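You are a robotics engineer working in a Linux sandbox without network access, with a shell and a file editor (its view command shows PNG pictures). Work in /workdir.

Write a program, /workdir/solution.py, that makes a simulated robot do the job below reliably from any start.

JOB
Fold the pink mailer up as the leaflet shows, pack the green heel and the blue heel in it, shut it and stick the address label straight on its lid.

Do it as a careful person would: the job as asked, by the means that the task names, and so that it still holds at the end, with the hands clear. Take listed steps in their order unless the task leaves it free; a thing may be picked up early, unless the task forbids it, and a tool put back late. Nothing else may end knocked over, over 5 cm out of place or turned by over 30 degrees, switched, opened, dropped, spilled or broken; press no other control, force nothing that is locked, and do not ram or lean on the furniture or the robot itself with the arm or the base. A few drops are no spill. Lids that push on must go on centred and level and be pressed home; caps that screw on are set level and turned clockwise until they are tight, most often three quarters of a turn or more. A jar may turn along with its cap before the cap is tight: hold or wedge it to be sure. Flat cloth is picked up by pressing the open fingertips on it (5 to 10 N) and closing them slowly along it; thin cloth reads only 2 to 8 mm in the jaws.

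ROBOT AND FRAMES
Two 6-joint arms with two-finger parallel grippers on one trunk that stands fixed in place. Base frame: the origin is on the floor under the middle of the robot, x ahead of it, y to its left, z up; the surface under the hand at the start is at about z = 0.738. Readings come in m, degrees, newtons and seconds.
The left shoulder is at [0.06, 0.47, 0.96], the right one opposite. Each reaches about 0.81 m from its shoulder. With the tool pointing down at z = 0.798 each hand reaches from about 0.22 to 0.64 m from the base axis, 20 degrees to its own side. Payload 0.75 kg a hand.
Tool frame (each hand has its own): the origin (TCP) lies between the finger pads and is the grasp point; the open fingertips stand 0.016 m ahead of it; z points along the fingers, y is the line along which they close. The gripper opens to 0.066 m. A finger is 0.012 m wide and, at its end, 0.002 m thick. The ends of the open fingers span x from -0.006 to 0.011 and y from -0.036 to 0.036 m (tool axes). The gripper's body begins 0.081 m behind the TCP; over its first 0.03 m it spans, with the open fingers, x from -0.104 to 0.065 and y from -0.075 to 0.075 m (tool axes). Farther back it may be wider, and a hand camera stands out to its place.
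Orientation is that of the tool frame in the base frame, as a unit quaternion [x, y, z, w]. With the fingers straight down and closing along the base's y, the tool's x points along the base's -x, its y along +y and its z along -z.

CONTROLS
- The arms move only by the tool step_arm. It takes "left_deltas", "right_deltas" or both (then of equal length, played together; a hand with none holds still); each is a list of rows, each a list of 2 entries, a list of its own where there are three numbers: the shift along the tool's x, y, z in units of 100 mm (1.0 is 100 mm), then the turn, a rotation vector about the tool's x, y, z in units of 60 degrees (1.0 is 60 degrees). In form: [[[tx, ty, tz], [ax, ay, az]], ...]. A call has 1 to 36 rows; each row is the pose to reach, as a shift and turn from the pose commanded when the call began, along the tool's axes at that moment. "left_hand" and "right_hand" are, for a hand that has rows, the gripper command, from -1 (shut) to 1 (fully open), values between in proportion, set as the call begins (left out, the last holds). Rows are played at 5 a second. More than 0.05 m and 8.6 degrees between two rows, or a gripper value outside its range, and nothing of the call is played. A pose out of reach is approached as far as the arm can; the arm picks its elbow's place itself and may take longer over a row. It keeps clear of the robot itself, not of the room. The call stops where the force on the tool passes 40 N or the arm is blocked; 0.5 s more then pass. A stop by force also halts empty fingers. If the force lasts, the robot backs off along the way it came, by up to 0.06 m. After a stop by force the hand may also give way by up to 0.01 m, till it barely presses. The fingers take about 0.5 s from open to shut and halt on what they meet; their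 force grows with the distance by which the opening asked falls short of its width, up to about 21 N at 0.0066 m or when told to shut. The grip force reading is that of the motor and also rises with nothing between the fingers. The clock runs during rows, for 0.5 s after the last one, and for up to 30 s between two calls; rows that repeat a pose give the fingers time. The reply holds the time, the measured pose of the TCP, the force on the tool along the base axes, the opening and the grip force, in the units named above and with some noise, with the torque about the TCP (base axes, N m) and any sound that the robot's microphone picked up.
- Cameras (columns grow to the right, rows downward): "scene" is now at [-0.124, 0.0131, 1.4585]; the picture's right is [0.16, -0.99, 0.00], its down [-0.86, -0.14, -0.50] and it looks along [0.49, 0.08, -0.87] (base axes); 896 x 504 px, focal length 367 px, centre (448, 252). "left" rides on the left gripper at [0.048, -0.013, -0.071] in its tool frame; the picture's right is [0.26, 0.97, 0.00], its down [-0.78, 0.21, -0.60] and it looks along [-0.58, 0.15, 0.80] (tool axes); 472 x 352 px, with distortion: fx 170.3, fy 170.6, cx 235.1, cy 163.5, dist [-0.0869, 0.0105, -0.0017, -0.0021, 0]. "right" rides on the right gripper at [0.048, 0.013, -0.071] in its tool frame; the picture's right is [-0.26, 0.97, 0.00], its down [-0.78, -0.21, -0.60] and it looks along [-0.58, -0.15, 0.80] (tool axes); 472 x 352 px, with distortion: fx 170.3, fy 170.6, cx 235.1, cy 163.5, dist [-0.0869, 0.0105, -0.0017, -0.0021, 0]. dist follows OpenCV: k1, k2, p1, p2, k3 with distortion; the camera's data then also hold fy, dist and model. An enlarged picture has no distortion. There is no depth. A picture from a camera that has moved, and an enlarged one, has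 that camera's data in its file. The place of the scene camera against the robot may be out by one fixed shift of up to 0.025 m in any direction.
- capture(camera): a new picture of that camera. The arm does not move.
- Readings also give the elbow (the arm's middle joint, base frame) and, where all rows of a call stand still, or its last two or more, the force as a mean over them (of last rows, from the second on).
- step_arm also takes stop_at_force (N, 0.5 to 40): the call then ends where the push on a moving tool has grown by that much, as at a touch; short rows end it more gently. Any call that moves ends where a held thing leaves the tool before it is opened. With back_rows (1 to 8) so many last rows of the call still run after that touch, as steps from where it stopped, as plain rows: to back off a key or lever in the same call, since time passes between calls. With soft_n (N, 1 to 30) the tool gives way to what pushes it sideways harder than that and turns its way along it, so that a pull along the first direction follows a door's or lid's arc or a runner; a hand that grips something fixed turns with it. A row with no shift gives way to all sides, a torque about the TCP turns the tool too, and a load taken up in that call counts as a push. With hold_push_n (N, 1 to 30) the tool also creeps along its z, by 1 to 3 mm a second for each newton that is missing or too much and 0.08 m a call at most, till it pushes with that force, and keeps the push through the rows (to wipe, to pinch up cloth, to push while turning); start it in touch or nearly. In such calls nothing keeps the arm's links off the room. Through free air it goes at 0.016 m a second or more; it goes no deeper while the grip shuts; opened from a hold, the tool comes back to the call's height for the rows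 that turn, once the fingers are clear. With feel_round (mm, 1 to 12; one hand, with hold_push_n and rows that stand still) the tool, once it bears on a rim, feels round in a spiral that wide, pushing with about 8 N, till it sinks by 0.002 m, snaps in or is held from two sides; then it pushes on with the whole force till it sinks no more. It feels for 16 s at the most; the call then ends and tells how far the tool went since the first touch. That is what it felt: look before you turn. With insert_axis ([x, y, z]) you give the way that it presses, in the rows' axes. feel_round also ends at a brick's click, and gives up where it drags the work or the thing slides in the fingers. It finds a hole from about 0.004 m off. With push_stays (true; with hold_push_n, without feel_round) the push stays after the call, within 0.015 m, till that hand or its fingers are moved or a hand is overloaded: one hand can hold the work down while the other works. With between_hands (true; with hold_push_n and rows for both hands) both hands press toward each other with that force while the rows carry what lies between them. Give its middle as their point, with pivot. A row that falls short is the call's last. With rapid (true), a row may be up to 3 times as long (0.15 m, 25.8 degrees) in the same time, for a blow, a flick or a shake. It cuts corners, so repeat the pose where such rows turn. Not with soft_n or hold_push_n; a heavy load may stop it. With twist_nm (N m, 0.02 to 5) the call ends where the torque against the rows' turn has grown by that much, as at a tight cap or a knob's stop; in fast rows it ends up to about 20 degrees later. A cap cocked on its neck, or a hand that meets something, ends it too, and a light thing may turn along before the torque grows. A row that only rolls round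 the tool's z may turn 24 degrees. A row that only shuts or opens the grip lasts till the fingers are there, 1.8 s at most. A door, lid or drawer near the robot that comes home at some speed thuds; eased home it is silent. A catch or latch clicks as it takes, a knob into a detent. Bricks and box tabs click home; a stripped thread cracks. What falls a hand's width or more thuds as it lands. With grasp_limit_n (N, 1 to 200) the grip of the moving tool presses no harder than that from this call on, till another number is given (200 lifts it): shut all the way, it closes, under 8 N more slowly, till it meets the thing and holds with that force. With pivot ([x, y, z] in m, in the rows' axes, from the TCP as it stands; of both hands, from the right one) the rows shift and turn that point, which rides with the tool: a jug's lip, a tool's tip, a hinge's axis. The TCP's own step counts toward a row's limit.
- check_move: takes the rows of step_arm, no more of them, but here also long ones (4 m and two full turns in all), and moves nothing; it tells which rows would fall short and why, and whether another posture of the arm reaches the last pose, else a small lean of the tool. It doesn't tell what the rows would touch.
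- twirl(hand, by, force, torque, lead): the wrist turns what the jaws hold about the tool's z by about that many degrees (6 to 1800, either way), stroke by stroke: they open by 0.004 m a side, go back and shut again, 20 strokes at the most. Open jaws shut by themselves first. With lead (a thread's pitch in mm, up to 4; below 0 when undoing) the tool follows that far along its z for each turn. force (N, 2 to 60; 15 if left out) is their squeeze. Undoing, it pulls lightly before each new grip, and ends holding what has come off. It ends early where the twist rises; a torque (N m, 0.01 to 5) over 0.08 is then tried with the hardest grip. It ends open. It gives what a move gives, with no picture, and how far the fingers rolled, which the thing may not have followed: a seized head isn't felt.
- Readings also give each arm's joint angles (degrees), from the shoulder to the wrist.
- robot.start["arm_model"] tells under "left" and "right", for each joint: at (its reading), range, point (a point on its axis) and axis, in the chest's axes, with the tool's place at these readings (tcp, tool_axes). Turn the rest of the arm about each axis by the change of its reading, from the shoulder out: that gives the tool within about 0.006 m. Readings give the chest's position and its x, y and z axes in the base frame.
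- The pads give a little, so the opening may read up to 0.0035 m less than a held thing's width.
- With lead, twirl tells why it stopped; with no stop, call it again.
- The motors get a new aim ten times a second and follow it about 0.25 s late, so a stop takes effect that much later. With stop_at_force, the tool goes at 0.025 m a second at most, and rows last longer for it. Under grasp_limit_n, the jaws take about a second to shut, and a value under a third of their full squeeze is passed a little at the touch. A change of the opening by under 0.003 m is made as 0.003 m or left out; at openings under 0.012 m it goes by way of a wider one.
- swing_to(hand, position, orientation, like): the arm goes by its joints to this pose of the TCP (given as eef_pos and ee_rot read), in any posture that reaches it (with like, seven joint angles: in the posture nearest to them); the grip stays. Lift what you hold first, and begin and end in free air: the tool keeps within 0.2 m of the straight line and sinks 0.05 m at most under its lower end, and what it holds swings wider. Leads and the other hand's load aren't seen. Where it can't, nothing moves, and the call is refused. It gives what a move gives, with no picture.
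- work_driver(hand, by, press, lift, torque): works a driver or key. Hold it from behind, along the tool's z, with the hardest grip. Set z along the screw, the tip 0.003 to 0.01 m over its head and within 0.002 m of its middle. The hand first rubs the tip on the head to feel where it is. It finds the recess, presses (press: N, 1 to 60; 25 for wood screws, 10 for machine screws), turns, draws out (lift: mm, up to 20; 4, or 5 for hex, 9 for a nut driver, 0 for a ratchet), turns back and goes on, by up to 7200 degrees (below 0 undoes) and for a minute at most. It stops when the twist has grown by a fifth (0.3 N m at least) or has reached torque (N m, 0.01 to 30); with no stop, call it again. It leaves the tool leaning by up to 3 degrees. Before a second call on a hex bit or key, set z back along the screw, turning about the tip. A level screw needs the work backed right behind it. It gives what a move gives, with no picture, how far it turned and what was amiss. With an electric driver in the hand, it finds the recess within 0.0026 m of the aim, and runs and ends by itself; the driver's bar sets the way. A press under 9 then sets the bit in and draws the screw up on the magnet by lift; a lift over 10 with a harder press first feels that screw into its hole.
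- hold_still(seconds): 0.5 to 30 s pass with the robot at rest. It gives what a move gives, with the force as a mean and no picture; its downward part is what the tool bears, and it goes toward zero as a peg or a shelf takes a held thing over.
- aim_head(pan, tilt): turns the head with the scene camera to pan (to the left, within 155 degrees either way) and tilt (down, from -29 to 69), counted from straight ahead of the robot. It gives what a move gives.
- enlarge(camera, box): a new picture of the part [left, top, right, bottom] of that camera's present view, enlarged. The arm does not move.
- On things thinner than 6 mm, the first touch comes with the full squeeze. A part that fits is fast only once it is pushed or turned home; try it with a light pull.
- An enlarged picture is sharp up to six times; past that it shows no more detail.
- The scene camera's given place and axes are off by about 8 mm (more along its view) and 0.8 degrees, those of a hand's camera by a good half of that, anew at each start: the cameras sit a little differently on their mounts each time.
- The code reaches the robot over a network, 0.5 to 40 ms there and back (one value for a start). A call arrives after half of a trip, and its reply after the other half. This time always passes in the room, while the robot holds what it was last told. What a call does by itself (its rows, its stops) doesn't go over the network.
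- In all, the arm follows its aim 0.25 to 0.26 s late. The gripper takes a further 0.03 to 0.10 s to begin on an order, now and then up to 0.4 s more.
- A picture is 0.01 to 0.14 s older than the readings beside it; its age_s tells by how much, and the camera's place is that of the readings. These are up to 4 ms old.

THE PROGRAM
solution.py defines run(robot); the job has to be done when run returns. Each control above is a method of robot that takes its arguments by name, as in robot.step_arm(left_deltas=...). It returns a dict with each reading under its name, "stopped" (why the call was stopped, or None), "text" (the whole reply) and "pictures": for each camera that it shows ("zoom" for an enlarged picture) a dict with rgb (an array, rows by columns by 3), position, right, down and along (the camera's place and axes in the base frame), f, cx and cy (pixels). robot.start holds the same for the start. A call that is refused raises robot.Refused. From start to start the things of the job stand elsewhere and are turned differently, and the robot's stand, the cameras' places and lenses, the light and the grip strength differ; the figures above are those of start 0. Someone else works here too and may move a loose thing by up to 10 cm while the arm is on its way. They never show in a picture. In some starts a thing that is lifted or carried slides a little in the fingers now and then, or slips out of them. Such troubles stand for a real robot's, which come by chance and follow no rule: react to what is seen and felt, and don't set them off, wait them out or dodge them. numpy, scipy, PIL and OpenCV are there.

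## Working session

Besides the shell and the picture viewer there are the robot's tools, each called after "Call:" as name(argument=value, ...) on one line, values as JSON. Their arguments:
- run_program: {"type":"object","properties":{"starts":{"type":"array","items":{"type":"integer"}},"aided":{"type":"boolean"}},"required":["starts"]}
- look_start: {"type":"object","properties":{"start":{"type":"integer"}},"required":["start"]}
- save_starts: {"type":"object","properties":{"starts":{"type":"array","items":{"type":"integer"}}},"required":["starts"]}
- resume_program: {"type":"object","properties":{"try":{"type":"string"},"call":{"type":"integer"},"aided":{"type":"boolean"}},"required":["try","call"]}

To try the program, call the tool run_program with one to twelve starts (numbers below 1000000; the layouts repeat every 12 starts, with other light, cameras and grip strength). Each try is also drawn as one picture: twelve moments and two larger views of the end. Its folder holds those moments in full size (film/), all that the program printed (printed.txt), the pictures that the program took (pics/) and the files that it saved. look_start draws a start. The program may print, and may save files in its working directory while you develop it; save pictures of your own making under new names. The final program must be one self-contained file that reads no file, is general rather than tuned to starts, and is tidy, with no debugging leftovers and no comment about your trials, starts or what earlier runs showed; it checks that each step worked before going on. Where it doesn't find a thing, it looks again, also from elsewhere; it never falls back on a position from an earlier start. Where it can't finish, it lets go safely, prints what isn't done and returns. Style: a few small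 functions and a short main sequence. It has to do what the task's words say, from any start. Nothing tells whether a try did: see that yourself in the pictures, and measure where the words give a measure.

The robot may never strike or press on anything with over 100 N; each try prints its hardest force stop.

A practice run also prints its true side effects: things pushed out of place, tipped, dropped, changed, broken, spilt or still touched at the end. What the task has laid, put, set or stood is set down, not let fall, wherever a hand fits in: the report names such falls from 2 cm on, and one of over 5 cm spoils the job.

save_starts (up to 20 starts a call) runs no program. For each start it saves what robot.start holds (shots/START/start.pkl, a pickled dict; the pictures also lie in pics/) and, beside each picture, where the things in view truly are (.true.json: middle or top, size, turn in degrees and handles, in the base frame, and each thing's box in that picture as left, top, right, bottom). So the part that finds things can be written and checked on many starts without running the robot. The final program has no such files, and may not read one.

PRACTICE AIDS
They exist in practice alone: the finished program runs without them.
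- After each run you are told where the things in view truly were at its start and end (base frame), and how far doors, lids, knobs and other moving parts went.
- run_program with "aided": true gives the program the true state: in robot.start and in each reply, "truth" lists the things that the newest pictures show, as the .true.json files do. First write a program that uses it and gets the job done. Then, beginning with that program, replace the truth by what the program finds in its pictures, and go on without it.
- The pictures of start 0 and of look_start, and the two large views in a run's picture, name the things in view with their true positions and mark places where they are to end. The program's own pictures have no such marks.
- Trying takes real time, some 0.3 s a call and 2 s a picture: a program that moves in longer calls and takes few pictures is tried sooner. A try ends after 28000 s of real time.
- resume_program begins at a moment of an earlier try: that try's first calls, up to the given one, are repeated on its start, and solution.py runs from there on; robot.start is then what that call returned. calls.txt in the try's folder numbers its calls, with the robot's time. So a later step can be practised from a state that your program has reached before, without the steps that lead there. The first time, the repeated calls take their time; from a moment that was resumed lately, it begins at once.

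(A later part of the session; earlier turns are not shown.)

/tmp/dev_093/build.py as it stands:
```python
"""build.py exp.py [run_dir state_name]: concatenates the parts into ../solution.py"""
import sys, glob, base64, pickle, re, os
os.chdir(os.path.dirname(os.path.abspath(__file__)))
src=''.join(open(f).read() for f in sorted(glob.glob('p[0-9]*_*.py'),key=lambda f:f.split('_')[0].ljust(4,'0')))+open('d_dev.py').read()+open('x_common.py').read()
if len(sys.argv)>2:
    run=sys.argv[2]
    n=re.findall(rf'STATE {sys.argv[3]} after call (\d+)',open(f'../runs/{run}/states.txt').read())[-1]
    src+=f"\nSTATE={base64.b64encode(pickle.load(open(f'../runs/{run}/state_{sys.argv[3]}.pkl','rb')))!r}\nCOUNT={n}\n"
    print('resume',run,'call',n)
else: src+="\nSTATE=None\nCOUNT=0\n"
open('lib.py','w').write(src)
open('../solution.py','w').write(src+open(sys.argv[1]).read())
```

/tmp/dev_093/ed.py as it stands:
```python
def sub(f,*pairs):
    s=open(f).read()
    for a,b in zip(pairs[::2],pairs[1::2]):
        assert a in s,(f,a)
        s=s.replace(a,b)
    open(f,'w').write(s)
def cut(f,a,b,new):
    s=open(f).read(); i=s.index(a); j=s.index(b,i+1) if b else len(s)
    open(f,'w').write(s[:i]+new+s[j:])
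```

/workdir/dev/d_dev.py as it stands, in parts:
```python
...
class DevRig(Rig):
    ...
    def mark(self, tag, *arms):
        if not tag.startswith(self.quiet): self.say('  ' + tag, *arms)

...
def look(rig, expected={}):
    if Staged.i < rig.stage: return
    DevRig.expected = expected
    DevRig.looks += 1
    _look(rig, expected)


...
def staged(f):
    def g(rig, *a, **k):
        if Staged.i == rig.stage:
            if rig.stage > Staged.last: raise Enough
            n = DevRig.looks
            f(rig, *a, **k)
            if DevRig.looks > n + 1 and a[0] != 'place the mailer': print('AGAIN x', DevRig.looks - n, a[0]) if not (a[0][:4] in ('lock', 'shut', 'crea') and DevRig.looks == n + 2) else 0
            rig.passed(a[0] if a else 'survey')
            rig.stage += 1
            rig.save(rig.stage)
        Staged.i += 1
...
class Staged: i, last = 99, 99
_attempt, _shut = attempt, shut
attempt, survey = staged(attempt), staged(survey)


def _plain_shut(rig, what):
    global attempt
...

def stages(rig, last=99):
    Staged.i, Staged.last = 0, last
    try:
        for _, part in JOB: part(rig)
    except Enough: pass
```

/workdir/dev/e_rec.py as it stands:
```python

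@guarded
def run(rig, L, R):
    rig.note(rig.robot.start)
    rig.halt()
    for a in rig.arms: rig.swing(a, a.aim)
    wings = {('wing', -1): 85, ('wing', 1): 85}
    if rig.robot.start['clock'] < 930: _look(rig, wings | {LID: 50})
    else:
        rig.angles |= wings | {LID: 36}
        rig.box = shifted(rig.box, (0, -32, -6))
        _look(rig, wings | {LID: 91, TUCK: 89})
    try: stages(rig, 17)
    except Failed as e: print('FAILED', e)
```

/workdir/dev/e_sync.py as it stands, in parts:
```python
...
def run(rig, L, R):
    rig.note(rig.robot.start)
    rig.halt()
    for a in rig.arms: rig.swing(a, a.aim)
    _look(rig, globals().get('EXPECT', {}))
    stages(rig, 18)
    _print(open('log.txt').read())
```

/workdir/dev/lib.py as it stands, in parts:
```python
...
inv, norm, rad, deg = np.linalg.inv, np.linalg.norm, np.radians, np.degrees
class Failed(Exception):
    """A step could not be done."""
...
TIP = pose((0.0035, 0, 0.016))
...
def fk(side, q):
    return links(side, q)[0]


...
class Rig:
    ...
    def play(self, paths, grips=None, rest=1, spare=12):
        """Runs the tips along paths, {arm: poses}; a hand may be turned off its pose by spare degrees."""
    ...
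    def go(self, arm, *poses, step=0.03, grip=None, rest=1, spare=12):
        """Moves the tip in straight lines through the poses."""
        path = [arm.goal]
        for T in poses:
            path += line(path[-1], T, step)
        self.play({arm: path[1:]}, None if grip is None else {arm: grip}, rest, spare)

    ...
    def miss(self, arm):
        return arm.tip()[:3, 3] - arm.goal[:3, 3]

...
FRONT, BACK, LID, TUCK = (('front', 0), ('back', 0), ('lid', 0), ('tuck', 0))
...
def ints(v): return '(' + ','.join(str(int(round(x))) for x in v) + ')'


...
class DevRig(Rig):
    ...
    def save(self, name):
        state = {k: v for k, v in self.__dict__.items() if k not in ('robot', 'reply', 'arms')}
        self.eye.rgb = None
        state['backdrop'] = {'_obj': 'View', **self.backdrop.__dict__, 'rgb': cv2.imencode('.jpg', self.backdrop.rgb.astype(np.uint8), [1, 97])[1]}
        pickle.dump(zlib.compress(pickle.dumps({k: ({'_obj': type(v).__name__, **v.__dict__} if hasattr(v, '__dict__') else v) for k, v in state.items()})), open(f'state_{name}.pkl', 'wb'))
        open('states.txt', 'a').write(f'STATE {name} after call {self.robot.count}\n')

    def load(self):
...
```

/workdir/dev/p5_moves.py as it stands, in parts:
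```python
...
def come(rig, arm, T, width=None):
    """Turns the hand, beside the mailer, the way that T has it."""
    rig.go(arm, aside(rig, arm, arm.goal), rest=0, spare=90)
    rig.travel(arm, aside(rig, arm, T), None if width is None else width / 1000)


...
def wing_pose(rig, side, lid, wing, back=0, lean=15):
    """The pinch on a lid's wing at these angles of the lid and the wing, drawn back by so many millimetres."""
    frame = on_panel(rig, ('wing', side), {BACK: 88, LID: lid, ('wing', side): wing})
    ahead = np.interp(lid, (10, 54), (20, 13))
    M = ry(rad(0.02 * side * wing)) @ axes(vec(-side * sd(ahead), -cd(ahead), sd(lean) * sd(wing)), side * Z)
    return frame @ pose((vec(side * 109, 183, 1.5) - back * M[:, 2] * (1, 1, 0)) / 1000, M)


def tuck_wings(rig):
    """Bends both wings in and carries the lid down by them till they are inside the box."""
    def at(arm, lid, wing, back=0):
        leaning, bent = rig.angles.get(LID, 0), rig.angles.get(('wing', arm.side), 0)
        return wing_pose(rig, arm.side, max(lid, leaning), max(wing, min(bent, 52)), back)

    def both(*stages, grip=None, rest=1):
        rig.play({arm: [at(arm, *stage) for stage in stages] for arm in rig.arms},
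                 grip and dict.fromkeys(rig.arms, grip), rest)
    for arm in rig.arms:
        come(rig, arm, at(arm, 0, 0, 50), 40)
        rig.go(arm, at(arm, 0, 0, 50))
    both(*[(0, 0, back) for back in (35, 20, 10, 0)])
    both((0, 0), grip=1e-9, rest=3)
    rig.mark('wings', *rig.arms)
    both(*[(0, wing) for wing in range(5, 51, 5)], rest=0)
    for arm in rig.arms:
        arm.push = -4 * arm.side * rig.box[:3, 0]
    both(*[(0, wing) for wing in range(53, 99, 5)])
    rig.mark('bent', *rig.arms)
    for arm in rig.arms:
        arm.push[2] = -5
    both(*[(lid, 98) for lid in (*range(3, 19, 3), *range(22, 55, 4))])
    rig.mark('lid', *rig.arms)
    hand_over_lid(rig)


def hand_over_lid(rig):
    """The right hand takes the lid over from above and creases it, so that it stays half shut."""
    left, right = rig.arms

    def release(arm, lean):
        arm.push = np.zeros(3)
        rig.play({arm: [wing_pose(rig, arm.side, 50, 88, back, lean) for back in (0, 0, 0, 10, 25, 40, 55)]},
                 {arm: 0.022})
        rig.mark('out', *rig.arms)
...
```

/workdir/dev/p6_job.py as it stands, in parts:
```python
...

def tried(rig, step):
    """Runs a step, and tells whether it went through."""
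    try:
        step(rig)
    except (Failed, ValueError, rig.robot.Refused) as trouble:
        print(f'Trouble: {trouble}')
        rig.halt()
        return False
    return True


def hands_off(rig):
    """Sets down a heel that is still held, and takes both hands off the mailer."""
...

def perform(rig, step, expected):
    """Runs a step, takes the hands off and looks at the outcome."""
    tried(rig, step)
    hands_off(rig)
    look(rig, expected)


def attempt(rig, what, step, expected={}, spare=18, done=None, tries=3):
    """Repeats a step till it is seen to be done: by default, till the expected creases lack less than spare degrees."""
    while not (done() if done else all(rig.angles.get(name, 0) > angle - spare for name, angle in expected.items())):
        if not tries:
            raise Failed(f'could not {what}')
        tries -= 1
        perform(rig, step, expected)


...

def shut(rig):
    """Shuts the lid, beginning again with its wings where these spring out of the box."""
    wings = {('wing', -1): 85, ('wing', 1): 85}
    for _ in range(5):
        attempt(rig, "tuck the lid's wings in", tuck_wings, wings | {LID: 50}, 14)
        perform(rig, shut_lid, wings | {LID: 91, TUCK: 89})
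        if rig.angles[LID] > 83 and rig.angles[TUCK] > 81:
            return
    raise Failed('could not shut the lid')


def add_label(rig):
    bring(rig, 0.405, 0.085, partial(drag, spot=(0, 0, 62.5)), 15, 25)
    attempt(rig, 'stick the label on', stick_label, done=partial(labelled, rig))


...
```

```bash
cd /workdir/dev; python3 - <<'EOF'
from ed import sub,cut
cut('p6_job.py',"def shut(rig):","def add_label",'''def lid_at(lid, wings):
    return {LID: lid, ('wing', -1): wings, ('wing', 1): wings}


def shut(rig):
    """Shuts the lid, beginning again with its wings where these spring out of the box."""
    for _ in range(5):
        attempt(rig, "tuck the lid's wings in", tuck_wings, lid_at(50, 86), done=lambda: rig.angles[LID] > 42)
        perform(rig, shut_lid, {LID: 91, TUCK: 89})
        if rig.angles[LID] > 83 and rig.angles[TUCK] > 81:
            return
        look(rig, lid_at(22, 52) | {TUCK: 86})
    raise Failed('could not shut the lid')


'''.replace("rig.angles[LID] > 42","rig.angles.get(LID, 0) > 42"))
cut('p5_moves.py',"def tuck_wings(rig):","def hand_over_lid",'''def tuck_wings(rig):
    """Bends both wings in and carries the lid down by them till they are well inside the box."""
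    def both(*stages, grip=None, rest=1):
        rig.play({arm: [wing_pose(rig, arm.side, *stage) for stage in stages] for arm in rig.arms},
                 grip and dict.fromkeys(rig.arms, grip), rest)

    def lean(inward, down):
        for arm in rig.arms:
            arm.push = -inward * arm.side * rig.box[:3, 0] - down * Z
    lid = max(rig.angles.get(LID, 0), 0)
    inside = lid > 33
    wing = 88 if inside else np.clip(rig.angles.get(('wing', 1), 0), 0, 52)
    for arm in rig.arms:
        come(rig, arm, wing_pose(rig, arm.side, lid, wing, 50), 40)
        rig.go(arm, wing_pose(rig, arm.side, lid, wing, 50))
    both(*[(lid, wing, back) for back in (35, 20, 10, 0)])
    both((lid, wing), grip=1e-9, rest=3)
    rig.mark('wings', *rig.arms)
    if min(arm.width for arm in rig.arms) < 0.0005:
        raise Failed('the fingers missed a wing')
    if not inside:
        lean(0, 0.3 * lid)
        both(*np.linspace((lid, wing), (0, 50), 11)[1:], rest=0)
        lean(4, 0.3 * lid)
        both(*[(0, a) for a in range(53, 99, 5)])
        rig.mark('bent', *rig.arms)
    lean(4, 5)
    both(*[(a, 98) for a in (*range(3, 19, 3), *range(22, 55, 4)) if a > lid * inside])
    rig.mark('lid', *rig.arms)
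    if any(arm.side * rig.miss(arm) @ rig.box[:3, 0] > 0.006 for arm in rig.arms):
        raise Failed('a wing has not gone into the box')
    hand_over_lid(rig)


''')
EOF
python3 build.py e_rec.py 113_start72 17; grep -h "^  lid |" ../runs/1[01]*/log.txt | sed -E 's/.*l \([^)]*\) m\(([^)]*)\).*r \([^)]*\) m\(([^)]*)\).*/\1 \2/' | tr '\n' ';'
```

```text
resume 113_start72 call 486
-1,-1,-1 -1,0,1;-3,3,0 -3,-3,6;-1,2,4 0,2,3;0,1,1 0,0,1;1,-1,3 0,-1,1;1,-2,0 0,-2,-2;-1,3,4 0,2,5;-2,0,-1 0,-1,2;-1,0,0 -1,-2,0;0,1,3 0,0,0;-3,1,-1 -1,0,2;1,-1,0 0,-1,-1;-1,0,1 -1,-3,0;-1,1,0 0,0,1;-1,1,0 -2,-2,1;-3,1,-1 -2,-1,4;-2,0,-1 -2,-1,2;-1,0,-1 0,0,1;-3,3,2 -2,-1,4;-1,2,-1 -1,-1,4;1,0,1 2,0,-1;-1,1,1 0,0,2;
```

Call:
resume_program(try="112_start72", call=495, aided=true)

```text
start 72: the program ran to its end; ended at 1145 s after 117 calls; force stops 1, the hardest at 42 N; side effects: none; picture: runs/121_start72/film.png
truly, at the start (base frame, m): pink mailer middle [0.304, 0.075, 0.739], turned -66.0 degrees; green heel middle [0.401, 0.393, 0.747], turned 170.0 degrees; pink mailer inside top [0.308, 0.076, 0.741], turned -66.0 degrees; blue heel middle [0.52, 0.429, 0.747], turned -83.0 degrees; address label middle [0.539, -0.195, 0.813], turned -77.0 degrees; pink mailer right outer wall middle [0.352, -0.034, 0.739], turned to -0.0 degrees (shut 90.0, open 0.0); pink mailer right back ear middle [0.424, 0.009, 0.739], turned to 0.0 degrees (shut 90.0, open 0.0); pink mailer right wall top middle [0.366, -0.065, 0.739], turned to 0.0 degrees (shut 90.0, open 0.0); pink mailer back wall middle [0.382, 0.109, 0.739], turned to -0.0 degrees (shut 90.0, open 0.0); pink mailer right front ear middle [0.272, -0.058, 0.739], turned to -0.0 degrees (shut 90.0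, open 0.0); pink mailer right inner wall middle [0.38, -0.096, 0.739], turned to 0.0 degrees (shut 90.0, open 0.0); pink mailer front wall middle [0.227, 0.041, 0.739], turned to 0.0 degrees (shut 90.0, open 0.0); pink mailer right lid wing middle [0.498, 0.052, 0.739], turned to 0.0 degrees (shut 90.0, open 0.0); pink mailer left lid wing middle [0.418, 0.233, 0.739], turned to 0.0 degrees (shut 90.0, open 0.0); pink mailer lid middle [0.458, 0.142, 0.739], turned to -0.0 degrees (shut 90.0, open 0.0); pink mailer left back ear middle [0.336, 0.208, 0.739], turned to 0.0 degrees (shut 90.0, open 0.0)
truly, at the end (base frame, m): pink mailer middle [0.443, 0.2, 0.739], turned -102.0 degrees; green heel middle [0.44, 0.149, 0.75], turned -9.0 degrees; pink mailer inside top [0.447, 0.199, 0.741], turned -102.0 degrees; blue heel middle [0.469, 0.2, 0.75], turned 168.0 degrees; address label middle [0.539, -0.195, 0.813], turned -77.0 degrees; pink mailer right lid wing middle [0.46, 0.101, 0.852], turned to 41.5 degrees (shut 90.0, open 0.0); pink mailer left lid wing middle [0.498, 0.283, 0.852], turned to 47.2 degrees (shut 90.0, open 0.0); pink mailer left wall top middle [0.461, 0.283, 0.8], turned to 91.6 degrees (shut 90.0, open 0.0); pink mailer right wall top middle [0.425, 0.117, 0.8], turned to 94.7 degrees (shut 90.0, open 0.0); pink mailer left outer wall middle [0.462, 0.287, 0.77], turned to 89.5 degrees (shut 90.0, open 0.0); pink mailer tuck flap middle [0.465, 0.195, 0.904], turned to 88.1 degrees (shut 90.0, open 0.0); pink mailer left inner wall middle [0.461, 0.28, 0.77], turned to 87.7 degrees (shut 90.0, open 0.0); pink mailer left front ear middle [0.432, 0.29, 0.769], turned to 89.5 degrees (shut 90.0, open 0.0); pink mailer right outer wall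 middle [0.425, 0.114, 0.77], turned to 89.6 degrees (shut 90.0, open 0.0); pink mailer right inner wall middle [0.426, 0.121, 0.77], turned to 84.6 degrees (shut 90.0, open 0.0); pink mailer lid middle [0.494, 0.189, 0.853], turned to 3.1 degrees (shut 90.0, open 0.0)
truly, parts that move: pink mailer right outer wall turns from 90 (shut) to 0 (open) degrees: -0 at the start, -0 to 89.6 on the way, 89.6 at the end; pink mailer right back ear turns from 90 (shut) to 0 (open) degrees: 0 at the start, 0 to 0 on the way, 0 at the end; pink mailer right wall top turns from 90 (shut) to 0 (open) degrees: 0 at the start, 0 to 95.1 on the way, 94.7 at the end; pink mailer back wall turns from 90 (shut) to 0 (open) degrees: -0 at the start, -0 to 91.3 on the way, 89.5 at the end; pink mailer right front ear turns from 90 (shut) to 0 (open) degrees: -0 at the start, -0 to 89.5 on the way, 89.5 at the end; pink mailer right inner wall turns from 90 (shut) to 0 (open) degrees: 0 at the start, 0 to 90.6 on the way, 84.6 at the end; pink mailer front wall turns from 90 (shut) to 0 (open) degrees: 0 at the start, 0 to 89.5 on the way, 89.5 at the end; pink mailer right lid wing turns from 90 (shut) to 0 (open) degrees: 0 at the start, 0 to 87.8 on the way, 41.5 at the end
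```

Call:
resume_program(try="112_start72", call=519, aided=true)

```text
start 72: the program ran to its end; ended at 1093 s after 57 calls; force stops 2, the hardest at 48 N; side effects: none; picture: runs/122_start72/film.png
truly, at the start (base frame, m): pink mailer middle [0.304, 0.075, 0.739], turned -66.0 degrees; green heel middle [0.401, 0.393, 0.747], turned 170.0 degrees; pink mailer inside top [0.308, 0.076, 0.741], turned -66.0 degrees; blue heel middle [0.52, 0.429, 0.747], turned -83.0 degrees; address label middle [0.539, -0.195, 0.813], turned -77.0 degrees; pink mailer right outer wall middle [0.352, -0.034, 0.739], turned to -0.0 degrees (shut 90.0, open 0.0); pink mailer right back ear middle [0.424, 0.009, 0.739], turned to 0.0 degrees (shut 90.0, open 0.0); pink mailer right wall top middle [0.366, -0.065, 0.739], turned to 0.0 degrees (shut 90.0, open 0.0); pink mailer back wall middle [0.382, 0.109, 0.739], turned to -0.0 degrees (shut 90.0, open 0.0); pink mailer right front ear middle [0.272, -0.058, 0.739], turned to -0.0 degrees (shut 90.0, open 0.0); pink mailer right inner wall middle [0.38, -0.096, 0.739], turned to 0.0 degrees (shut 90.0, open 0.0); pink mailer front wall middle [0.227, 0.041, 0.739], turned to 0.0 degrees (shut 90.0, open 0.0); pink mailer right lid wing middle [0.498, 0.052, 0.739], turned to 0.0 degrees (shut 90.0, open 0.0); pink mailer left lid wing middle [0.418, 0.233, 0.739], turned to 0.0 degrees (shut 90.0, open 0.0); pink mailer lid middle [0.458, 0.142, 0.739], turned to -0.0 degrees (shut 90.0, open 0.0); pink mailer left back ear middle [0.336, 0.208, 0.739], turned to 0.0 degrees (shut 90.0, open 0.0)
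truly, at the end (base frame, m): pink mailer middle [0.442, 0.155, 0.739], turned -107.0 degrees; green heel middle [0.424, 0.11, 0.75], turned -12.0 degrees; pink mailer inside top [0.445, 0.153, 0.741], turned -107.0 degrees; blue heel middle [0.435, 0.158, 0.75], turned 175.0 degrees; address label middle [0.539, -0.195, 0.813], turned -77.0 degrees; pink mailer left lid wing middle [0.49, 0.234, 0.847], turned to 56.2 degrees (shut 90.0, open 0.0); pink mailer left wall top middle [0.466, 0.236, 0.8], turned to 92.3 degrees (shut 90.0, open 0.0); pink mailer left outer wall middle [0.467, 0.239, 0.77], turned to 89.5 degrees (shut 90.0, open 0.0); pink mailer left inner wall middle [0.465, 0.232, 0.77], turned to 87.0 degrees (shut 90.0, open 0.0); pink mailer right lid wing middle [0.438, 0.061, 0.847], turned to 52.9 degrees (shut 90.0, open 0.0); pink mailer tuck flap middle [0.444, 0.154, 0.896], turned to 88.5 degrees (shut 90.0, open 0.0); pink mailer right wall top middle [0.417, 0.073, 0.8], turned to 95.0 degrees (shut 90.0, open 0.0); pink mailer right outer wall middle [0.416, 0.07, 0.77], turned to 89.6 degrees (shut 90.0, open 0.0); pink mailer right inner wall middle [0.418, 0.077, 0.77], turned to 84.5 degrees (shut 90.0, open 0.0); pink mailer front wall middle [0.39, 0.17, 0.769], turned to 89.5 degrees (shut 90.0, open 0.0); pink mailer right front ear middle [0.388, 0.082, 0.769], turned to 89.5 degrees (shut 90.0, open 0.0)
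truly, parts that move: pink mailer right outer wall turns from 90 (shut) to 0 (open) degrees: -0 at the start, -0 to 90.1 on the way, 89.6 at the end; pink mailer right back ear turns from 90 (shut) to 0 (open) degrees: 0 at the start, 0 to 0 on the way, 0 at the end; pink mailer right wall top turns from 90 (shut) to 0 (open) degrees: 0 at the start, 0 to 95.9 on the way, 95 at the end; pink mailer back wall turns from 90 (shut) to 0 (open) degrees: -0 at the start, -0 to 90.3 on the way, 89.8 at the end; pink mailer right front ear turns from 90 (shut) to 0 (open) degrees: -0 at the start, -0 to 89.7 on the way, 89.5 at the end; pink mailer right inner wall turns from 90 (shut) to 0 (open) degrees: 0 at the start, 0 to 90.6 on the way, 84.5 at the end; pink mailer front wall turns from 90 (shut) to 0 (open) degrees: 0 at the start, 0 to 89.5 on the way, 89.5 at the end; pink mailer right lid wing turns from 90 (shut) to 0 (open) degrees: 0 at the start, 0 to 73.4 on the way, 52.9 at the end
```

```bash
cd /workdir; for r in 121 122; do echo "--- $r"; grep -vE "^  (left|settled|free|close|rolled|out) " runs/${r}_start72/log.txt | cut -c1-200 | head -28; done
```

```text
--- 121
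 look s1 1s cover 0.79 moved -2.5 -38.0 -8.5 err -1.2 -0.4 0.2 L43/38 T-4/3 lw98/87 rw88
  lid seen 42.5 -4 | L38 T3 lw87 rw87 | off 1.2 0.4 -0.2
   ~ box moved -1.9 4.0 1.8 call 497 r(-1,-36,71)
  tuck | l (-1,60,43) m(-1,1,-2) F(2,11,0) w0.0 g22.9 | r (-1,-36,71) m(0,2,2) F(10,-6,4) w0.0 g20.5 | L42 T122 | off -0.7 4.5 1.7
   ~ box moved 5.1 -0.6 7.2 call 501 r(8,-11,106)
   ~ box moved 2.3 1.4 2.8 call 504 r(10,-9,74)
   ~ box moved -5.5 0.3 -0.3 call 505 r(4,-23,81)
  deep | l (-3,63,45) m(-3,4,0) F(0,8,1) w0.0 g23.5 | r (4,-23,81) m(-3,6,12) F(14,-6,13) w49.5 g0.0 | L21 T143 rw53 | off 1.0 5.0 12.7 t2
   ~ box moved 13.5 -16.8 23.5 call 506 r(8,-29,130)
   ~ box moved -7.0 5.6 -4.6 call 507 r(6,-30,126)
   ~ box moved -1.0 6.8 -2.9 call 508 r(5,-31,84)
  shut | r (5,-31,75) m(-1,-1,10) F(4,-3,20) w0.0 g20.5 | L23 T125 rw53 | off 4.8 -2.8 28.9 t4
   ~ box moved -1.1 -2.5 -2.3 call 510 r(5,-32,164)
 look s3 1s cover 0.85 moved -10.0 37.5 23.2 err 5.9 45.1 -3.2 L120/22 T-7/84 lw98/51 rw88/53
 look s4 1s cover 0.86 moved -4.5 -32.0 3.3 err -0.4 13.4 0.0 L22 T80/84 lw58/51 rw59/53
  wings | l (-94,11,119) m(3,2,2) F(1,0,2) w3.1 g29.2 | r (94,11,121) m(-3,2,4) F(2,-4,3) w2.7 g29.0 | L16 T88 lw49 rw47 | off 1.2 -10.8 -0.5 t2
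   ~ box moved 6.1 -2.7 1.0 call 524 l(-81,33,129) r(88,36,131)
  bent | l (-81,33,129) m(-8,7,-2) F(-21,0,6) w6.5 g28.7 | r (88,36,131) m(16,9,-1) F(19,-6,3) w6.3 g29.0 | L-5 T89 lw70 rw71 | off 5.2 -16.7 0.3 t7
   ! stopped in row 13 (left hand): the force on the tool passed its limit at 42 N (the readings are from after the stop); the commanded pose is now the me
   ~ box moved -0.1 9.9 -0.0 call 525 l(-80,3,113) r(90,5,115)
Trouble: stopped in row 13 (left hand): the force on the tool passed its limit at 42 N (the readings are from after the stop); the commanded pose is now the measured one
   ~ box moved 2.7 4.7 -1.1 call 526 l(-83,6,112)
   ~ box moved -29.4 30.6 -16.7 call 527 l(-205,10,152)
   ~ box moved 4.5 1.7 -2.4 call 528 r(91,5,115)
 look s5 1s cover 0.89 moved 1.0 108.0 -20.0 err -10.1 80.0 -0.2 L48/12 T131/88 lw62/52 rw50/43
  lid seen 55.5 131 | L12 T88 lw52 rt95 ri84 rw43 | off 10.3 -80.0 0.2
   ~ box moved -99.2 -15.3 1.3 call 539 r(-2,-44,62)
   ~ box moved -3.0 -3.2 -1.4 call 540 r(6,-27,69)
--- 122
 look s1 1s cover 0.84 moved -3.0 -3.0 26.2 err -0.6 12.0 0.0 L32/23 T74/86 lw58/51 rw58/52
  wings | l (-97,1,109) m(0,0,0) F(-3,-1,6) w2.7 g29.2 | r (96,2,110) m(-1,1,1) F(2,-4,2) w2.6 g29.0 | L22 T86 lw49 rw48 | off 0.8 -9.3 -0.2
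   ~ box moved -3.0 -4.2 -0.8 call 498 l(-100,31,125) r(95,31,125)
   ~ box moved 7.0 -2.2 1.0 call 499 l(-82,32,126) r(89,34,126)
  bent | l (-82,32,126) m(-9,5,-6) F(-20,1,6) w6.6 g29.1 | r (89,34,126) m(16,7,-5) F(19,-7,3) w6.5 g28.6 | T86 lw71 rw72 | off 4.8 -15.8 0.1 t10
   ! stopped in row 14 (left hand): the force on the tool passed its limit at 40 N (the readings are from after the stop); the commanded pose is now the me
   ~ box moved 0.9 10.7 0.0 call 500 l(-79,1,107) r(90,3,108)
Trouble: stopped in row 14 (left hand): the force on the tool passed its limit at 40 N (the readings are from after the stop); the commanded pose is now the measured one
   ~ box moved 2.1 3.5 -0.8 call 501 l(-82,3,106)
   ~ box moved -28.1 26.7 -15.4 call 502 l(-209,12,150)
   ~ box moved 5.2 1.7 -1.8 call 503 r(91,2,108)
 look s2 1s cover 0.87 moved -6.5 55.5 -17.8 err -1.3 30.8 0.2 F34/90 L32/14 T74/88 lw60/52 rw56/46
   ~ box moved -0.5 4.0 1.1 call 516 l(-95,-1,109) r(95,0,110)
  wings | l (-95,-1,109) m(2,-1,0) F(2,1,2) w1.9 g29.0 | r (95,0,110) m(-2,0,1) F(5,-5,1) w2.0 g29.1 | L12 T88 lw45 rt95 ri84 rw47 | off 0.5 -24.7 1.0
   ~ box moved -3.9 -9.5 -0.9 call 517 l(-96,28,125) r(95,28,123)
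   ~ box moved 5.0 0.5 2.0 call 518 l(-87,31,122) r(84,36,123)
  bent | l (-87,31,122) m(-14,4,-9) F(-20,-4,-2) w6.6 g28.9 | r (84,36,123) m(11,9,-8) F(25,-7,0) w7.0 g29.1 | T87 lw68 rt95 ri84 rw71 | off 1.7 -33.8 2.1 t20
   ! stopped in row 15 (left hand): the force on the tool passed its limit at 48 N (the readings are from after the stop); the commanded pose is now the me
   ~ box moved 0.1 22.8 -0.0 call 519 l(-86,0,101) r(86,3,101)
Trouble: stopped in row 15 (left hand): the force on the tool passed its limit at 48 N (the readings are from after the stop); the commanded pose is now the measured one
   ~ box moved 0.5 4.7 -2.2 call 520 l(-93,3,100)
   ~ box moved -27.5 27.5 -15.3 call 521 l(-200,-29,153)
   ~ box moved 7.6 1.7 -1.9 call 522 r(86,3,102)
 look s3 1s cover 0.90 moved -13.0 52.0 -17.0 err -4.2 31.3 0.3 F32/90 L32/16 T74/88 lw58/52 rw69/46
   ~ box moved -4.0 3.5 1.0 call 534 l(-97,1,109) r(95,0,110)
  wings | l (-95,1,109) m(2,0,0) F(0,1,2) w1.9 g28.8 | r (93,0,111) m(-3,0,2) F(4,-2,0) w1.9 g28.8 | L12 T88 li87 lw46 rt95 ri84 rw45 | off 0.4 -23.8 -0.4
   ~ box moved 1.8 -11.2 -0.4 call 536 l(-93,30,122) r(97,30,123)
   ~ box moved -6.0 -1.9 1.5 call 537 l(-90,26,118) r(80,32,119)
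```

```bash
cd /workdir/dev; python3 - <<'EOF'
from ed import sub,cut
cut('p6_job.py',"def lid_at(","def add_label",'''def shut(rig):
    attempt(rig, "tuck the lid's wings in", tuck_wings, {LID: 50, ('wing', -1): 86, ('wing', 1): 86},
            done=lambda: rig.angles.get(LID, 0) + rig.angles[TUCK] / 3 > 44)
    attempt(rig, 'shut the lid', shut_lid, {LID: 91, TUCK: 89}, 8, tries=4)


''')
cut('p6_job.py',"def perform(","def attempt(","")
sub('p6_job.py',"""        perform(rig, step, expected)
""","""        tried(rig, step)
        hands_off(rig)
        look(rig, expected)
""")
sub('p5_moves.py',"""    if any(arm.side * rig.miss(arm) @ rig.box[:3, 0] > 0.006 for arm in rig.arms):
        raise Failed('a wing has not gone into the box')
""","",
"""        rig.mark('bent', *rig.arms)
    lean(4, 5)""","""        rig.mark('bent', *rig.arms)
    if (rig.miss(rig.right) - rig.miss(rig.left)) @ rig.box[:3, 0] > 0.014:
        raise Failed('the wings do not bend in')
    lean(4, 5)""")
cut('d_dev.py',"_attempt, _shut = attempt, shut","def stages(","attempt, survey = staged(attempt), staged(survey)\n\n\n")
sub('d_dev.py',"('lock', 'shut', 'crea')","('lock', 'crea')")
sub('e_rec.py',"stages(rig, 17)","stages(rig, 18)")
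EOF
python3 build.py e_rec.py 113_start72 17
```

```text
resume 113_start72 call 486
```

Call:
resume_program(try="112_start72", call=495, aided=true)

```text
start 72: the program ran to its end; ended at 1071 s after 81 calls; force stops 0; side effects: none; picture: runs/123_start72/film.png
truly, at the start (base frame, m): pink mailer middle [0.304, 0.075, 0.739], turned -66.0 degrees; green heel middle [0.401, 0.393, 0.747], turned 170.0 degrees; pink mailer inside top [0.308, 0.076, 0.741], turned -66.0 degrees; blue heel middle [0.52, 0.429, 0.747], turned -83.0 degrees; address label middle [0.539, -0.195, 0.813], turned -77.0 degrees; pink mailer right outer wall middle [0.352, -0.034, 0.739], turned to -0.0 degrees (shut 90.0, open 0.0); pink mailer right back ear middle [0.424, 0.009, 0.739], turned to 0.0 degrees (shut 90.0, open 0.0); pink mailer right wall top middle [0.366, -0.065, 0.739], turned to 0.0 degrees (shut 90.0, open 0.0); pink mailer back wall middle [0.382, 0.109, 0.739], turned to -0.0 degrees (shut 90.0, open 0.0); pink mailer right front ear middle [0.272, -0.058, 0.739], turned to -0.0 degrees (shut 90.0, open 0.0); pink mailer right inner wall middle [0.38, -0.096, 0.739], turned to 0.0 degrees (shut 90.0, open 0.0); pink mailer front wall middle [0.227, 0.041, 0.739], turned to 0.0 degrees (shut 90.0, open 0.0); pink mailer right lid wing middle [0.498, 0.052, 0.739], turned to 0.0 degrees (shut 90.0, open 0.0); pink mailer left lid wing middle [0.418, 0.233, 0.739], turned to 0.0 degrees (shut 90.0, open 0.0); pink mailer lid middle [0.458, 0.142, 0.739], turned to -0.0 degrees (shut 90.0, open 0.0); pink mailer left back ear middle [0.336, 0.208, 0.739], turned to 0.0 degrees (shut 90.0, open 0.0)
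truly, at the end (base frame, m): pink mailer middle [0.394, 0.044, 0.739], turned -97.0 degrees; pink mailer inside top [0.398, 0.043, 0.741], turned -97.0 degrees; blue heel middle [0.392, 0.073, 0.75], turned 174.0 degrees; address label middle [0.539, -0.195, 0.813], turned -77.0 degrees; pink mailer left wall top middle [0.404, 0.128, 0.8], turned to 87.7 degrees (shut 90.0, open 0.0); pink mailer left outer wall middle [0.404, 0.131, 0.77], turned to 89.5 degrees (shut 90.0, open 0.0); pink mailer left lid wing middle [0.404, 0.12, 0.776], turned to 89.0 degrees (shut 90.0, open 0.0); pink mailer left inner wall middle [0.403, 0.124, 0.771], turned to 91.6 degrees (shut 90.0, open 0.0); pink mailer left front ear middle [0.374, 0.132, 0.769], turned to 89.5 degrees (shut 90.0, open 0.0); pink mailer right wall top middle [0.384, -0.041, 0.8], turned to 88.5 degrees (shut 90.0, open 0.0); pink mailer right outer wall middle [0.384, -0.044, 0.77], turned to 89.5 degrees (shut 90.0, open 0.0); pink mailer right lid wing middle [0.386, -0.033, 0.775], turned to 89.0 degrees (shut 90.0, open 0.0); pink mailer right inner wall middle [0.384, -0.037, 0.77], turned to 90.8 degrees (shut 90.0, open 0.0); pink mailer lid middle [0.394, 0.043, 0.798], turned to 91.5 degrees (shut 90.0, open 0.0); pink mailer back wall middle [0.447, 0.037, 0.77], turned to 91.0 degrees (shut 90.0, open 0.0); pink mailer tuck flap middle [0.343, 0.05, 0.769], turned to 88.1 degrees (shut 90.0, open 0.0)
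truly, parts that move: pink mailer right outer wall turns from 90 (shut) to 0 (open) degrees: -0 at the start, -0 to 89.5 on the way, 89.5 at the end; pink mailer right back ear turns from 90 (shut) to 0 (open) degrees: 0 at the start, 0 to 0 on the way, 0 at the end; pink mailer right wall top turns from 90 (shut) to 0 (open) degrees: 0 at the start, 0 to 88.7 on the way, 88.5 at the end; pink mailer back wall turns from 90 (shut) to 0 (open) degrees: -0 at the start, -0 to 91.3 on the way, 91 at the end; pink mailer right front ear turns from 90 (shut) to 0 (open) degrees: -0 at the start, -0 to 89.5 on the way, 89.5 at the end; pink mailer right inner wall turns from 90 (shut) to 0 (open) degrees: 0 at the start, 0 to 90.9 on the way, 90.8 at the end; pink mailer front wall turns from 90 (shut) to 0 (open) degrees: 0 at the start, 0 to 90.6 on the way, 89.3 at the end; pink mailer right lid wing turns from 90 (shut) to 0 (open) degrees: 0 at the start, 0 to 96.4 on the way, 89 at the end
```

```bash
cd /workdir; grep -vE "^  (left|settled|free|close|rolled|out) " runs/123_start72/log.txt | cut -c1-200 | head -24; grep -n "swing_to" runs/112_start81/calls.txt; sed -n '1,400p' runs/112_start81/calls.txt | awk '$4=="enlarge"{printf "%s ",$1}'; echo; awk '$4=="enlarge"||$4=="aim_head"{printf "%s%s ",$1,($4=="aim_head"?"H":"")} NR>150{exit}' runs/112_start74/calls.txt; ls runs/112_start74/pics | grep zoom.png | head -60 | tr '\n' ' '
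```

```text
 look s1 1s cover 0.79 moved -2.5 -38.0 -8.5 err -1.2 -0.4 0.2 L43/38 T-4/3 lw98/87 rw88
   ! left hand out of reach, approached as far as the arm can: row 11 (row 11: the arm would meet the robot's body; short by 0.006 m and 2.0 degrees)
Trouble: a pose was out of reach
 look s2 1s cover 0.80 moved -0.0 0.0 0.0 err -1.2 -0.4 0.2 L38 T-8/3 lw96/87 rw88
  wings | l (-77,-9,98) m(1,1,0) F(3,1,3) w5.4 g28.6 | r (76,-10,99) m(-3,0,1) F(0,-1,1) w5.3 g28.6 | L37 lw87 rw87 | off 0.2 0.6 -0.2
  lid | l (-73,-16,80) m(0,1,1) F(-1,2,6) w5.3 g28.8 | r (72,-17,81) m(0,0,1) F(9,0,7) w4.9 g29.2 | L53 lw96 rw96 | off 0.5 1.0 -0.4
  straight | l (-75,-18,82) m(3,-3,-2) F(1,-2,3) w2.2 g29.3 | r (80,-15,80) m(1,1,-4) F(-11,1,-1) w4.4 g29.2 | L54 | off 2.3 0.2 1.3 t2
   ~ box moved -0.0 -0.8 -2.3 call 506 r(79,-62,107)
  on lid s3 | l (-77,-18,81) m(1,-2,-3) F(-1,-2,3) w1.9 g28.9 | r (11,-42,136) m(1,-1,-1) F(-3,1,3) w0.0 g19.5 | L51 T3 | off 2.3 -0.4 -1.0 t1
  pressed | r (12,-57,87) m(2,0,-4) F(-2,2,4) w0.0 g20.3 | L77 T3 | off 2.1 -0.7 -1.1
 look s4 1s cover 0.86 moved 1.0 -1.0 -1.5 err -1.1 -0.2 -0.3 L56 T-16/3 lw86 rw90
AGAIN x 2 tuck the lid's wings in
== 17 tuck the lid's wings in ok, call 520, t 977
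  lid seen 60.0 -16 | L53 T3 | off 1.1 0.2 0.3
   ~ box moved 40.0 45.6 -2.4 call 523 l(-209,27,151)
   ~ box moved 1.2 -8.6 -0.3 call 524 l(3,70,68)
  tuck | l (3,70,68) m(3,11,23) F(2,11,9) w0.0 g22.5 | r (0,-29,69) m(1,8,0) F(8,-2,1) w0.0 g20.3 | L88 | off 41.6 37.4 -2.4
  deep | l (4,70,68) m(4,11,23) F(1,10,10) w0.0 g22.5 | r (4,-27,67) m(-2,-6,-2) F(6,-3,2) w50.2 g0.1 | L88 T2 | off 41.6 37.4 -2.4
  shut | r (10,-31,60) m(4,-1,-5) F(1,1,12) w0.0 g22.8 | L87 T28 | off 41.9 37.5 -2.2
   ~ box moved -2.4 9.5 0.4 call 542 l(-208,25,147)
 look s6 0s cover 0.97 moved 38.5 46.5 -2.2 err -1.1 -0.4 -0.2 L72 T-13/3
  lid seen 75.0 -13 | L69 T3 | off 1.1 0.4 0.2
   ~ box moved -2.6 7.7 6.3 call 552 r(1,-35,67)
  tuck | l (-7,62,42) m(-7,3,-3) F(2,13,-4) w0.0 g22.2 | r (1,-35,67) m(2,3,-2) F(8,-5,2) w0.0 g22.7 | L49 T118 | off -1.5 6.3 6.8 t1
1:1 2.0 s swing_to
2:2 4.3 s swing_to
434:434 780.2 s swing_to
482:482 873.2 s swing_to
5 6 8 10 12 14 16 18 20 22 24 28 30 32 34 36 38 40 42 44 47 48 49 50 51 52 53 56 70 71 72 89 103 117 148 171 189 201 228 247 271 294 318 340 362 386 
3H 5 6 8 10 12 14 16 18 20 22 24 26 28 30 32 34 36 38 40 42 44 46 48 50 54 56 58 60 62 64 66 68 70 75H 77 78 80 82 84 86 88 90 92 94 96 98 100 102 104 106 108 110 112 114 116 118 120 125 127 129 131 133 135 137 139 141 143 145 147 149 006_zoom.png 007_zoom.png 009_zoom.png 012_zoom.png 014_zoom.png 017_zoom.png 020_zoom.png 022_zoom.png 025_zoom.png 028_zoom.png 031_zoom.png 033_zoom.png 036_zoom.png 038_zoom.png 041_zoom.png 043_zoom.png 046_zoom.png 049_zoom.png 051_zoom.png 054_zoom.png 057_zoom.png 059_zoom.png 062_zoom.png 064_zoom.png 069_zoom.png 072_zoom.png 074_zoom.png 077_zoom.png 079_zoom.png 082_zoom.png 084_zoom.png 087_zoom.png 089_zoom.png 097_zoom.png 098_zoom.png 100_zoom.png 102_zoom.png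 105_zoom.png 107_zoom.png 109_zoom.png 112_zoom.png 114_zoom.png 117_zoom.png 119_zoom.png 122_zoom.png 124_zoom.png 126_zoom.png 128_zoom.png 131_zoom.png 133_zoom.png 135_zoom.png 138_zoom.png 140_zoom.png 142_zoom.png 145_zoom.png 147_zoom.png 153_zoom.png 155_zoom.png 157_zoom.png 159_zoom.png 
```

```bash
cd /workdir/dev; cat > /tmp/t.py <<'EOF'
import sys; sys.path.insert(0,'/workdir/dev')
import lib, pickle
from lib import *
print=lib._print
for run in ('123_start72','118_start72'):
    log=pickle.load(open(f'/workdir/runs/{run}/log.pkl','rb')); prev=None
    for i,e in enumerate(log):
        if 'left' in e:
            q=e['left'][0]
            if prev is not None and abs(q-prev).max()>1.2:
                print(run,i,deg(prev),deg(q))
                print('   ',[ints((fk(-1,x)@TIP)[:3,3]*1000) for x in np.linspace(prev,q,7)])
            prev=q
EOF
python3 /tmp/t.py; sed -n '424,436p;474,484p' ../runs/112_start81/calls.txt | tr '\n' ';'; python3 - <<'EOF'
from PIL import Image
ns=['006','009','012','014','017','020','069','072','074','077','079','082']
o=Image.new('RGB',(4*470,3*350))
for k,n in enumerate(ns): o.paste(Image.open(f'/workdir/runs/112_start74/pics/{n}_zoom.png').convert('RGB').resize((470,350)),(k%4*470,k//4*350))
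o.save('/tmp/v74.png')
EOF
```

```text
123_start72 4 [ 51.4 -20.5 145.8 -28.4  40.7  57.9] [ 44.7 -16.5 161.   42.9 -22.3 -18.6]
    ['(270,311,891)', '(254,283,877)', '(248,259,872)', '(255,244,875)', '(272,243,881)', '(296,258,887)', '(319,291,890)']
123_start72 27 [ 82.   -8.9 160.6  89.7 -59.4 -32. ] [ 9.6 28.6 91.1 33.7 85.9 83.5]
    ['(272,291,902)', '(285,204,875)', '(309,141,865)', '(340,115,864)', '(373,133,866)', '(401,192,872)', '(417,286,884)']
118_start72 1 [ 15.4 -21.1 120.3   0.1  78.9 108.8] [ 15.6  13.6  97.8  20.4  64.8 -69.7]
    ['(303,399,998)', '(326,380,991)', '(351,361,983)', '(376,343,971)', '(401,326,958)', '(427,309,941)', '(452,293,923)']
118_start72 10 [ 30.6  18.3 102.8  22.1  43.2 -24.4] [ 41.7  16.2 106.3  -5.1  32.8  50.5]
    ['(436,184,872)', '(433,181,869)', '(432,178,868)', '(430,174,868)', '(429,169,869)', '(428,162,871)', '(426,155,873)']
118_start72 11 [ 41.7  16.2 106.3  -5.1  32.8  50.5] [  64.7   28.3  131.6 -116.3   52.   171.1]
    ['(426,155,873)', '(407,185,837)', '(400,211,817)', '(400,224,810)', '(401,220,811)', '(395,197,813)', '(374,160,812)']
118_start72 27 [ 75.2  -4.7 155.5 -89.   55.3 146.6] [ 7.6 33.  83.2 36.2 86.  89.9]
    ['(291,284,890)', '(322,327,882)', '(327,354,864)', '(325,353,846)', '(340,327,838)', '(385,296,850)', '(460,286,885)']
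424 767.9 s step_arm;425 768.8 s step_arm;426 770.5 s step_arm;427 771.8 s step_arm;428 774.8 s step_arm;429 775.5 s step_arm;430 778.7 s step_arm;431 778.7 s enlarge;432 779.4 s enlarge;433 779.5 s enlarge;434 780.2 s swing_to;435 783.0 s step_arm;436 784.5 s step_arm;474 860.3 s step_arm;475 860.3 s enlarge;476 860.6 s enlarge;477 861.4 s step_arm;478 869.2 s step_arm;479 870.4 s step_arm;480 871.7 s step_arm;481 872.4 s step_arm;482 873.2 s swing_to;483 877.9 s step_arm;484 879.2 s step_arm;
```

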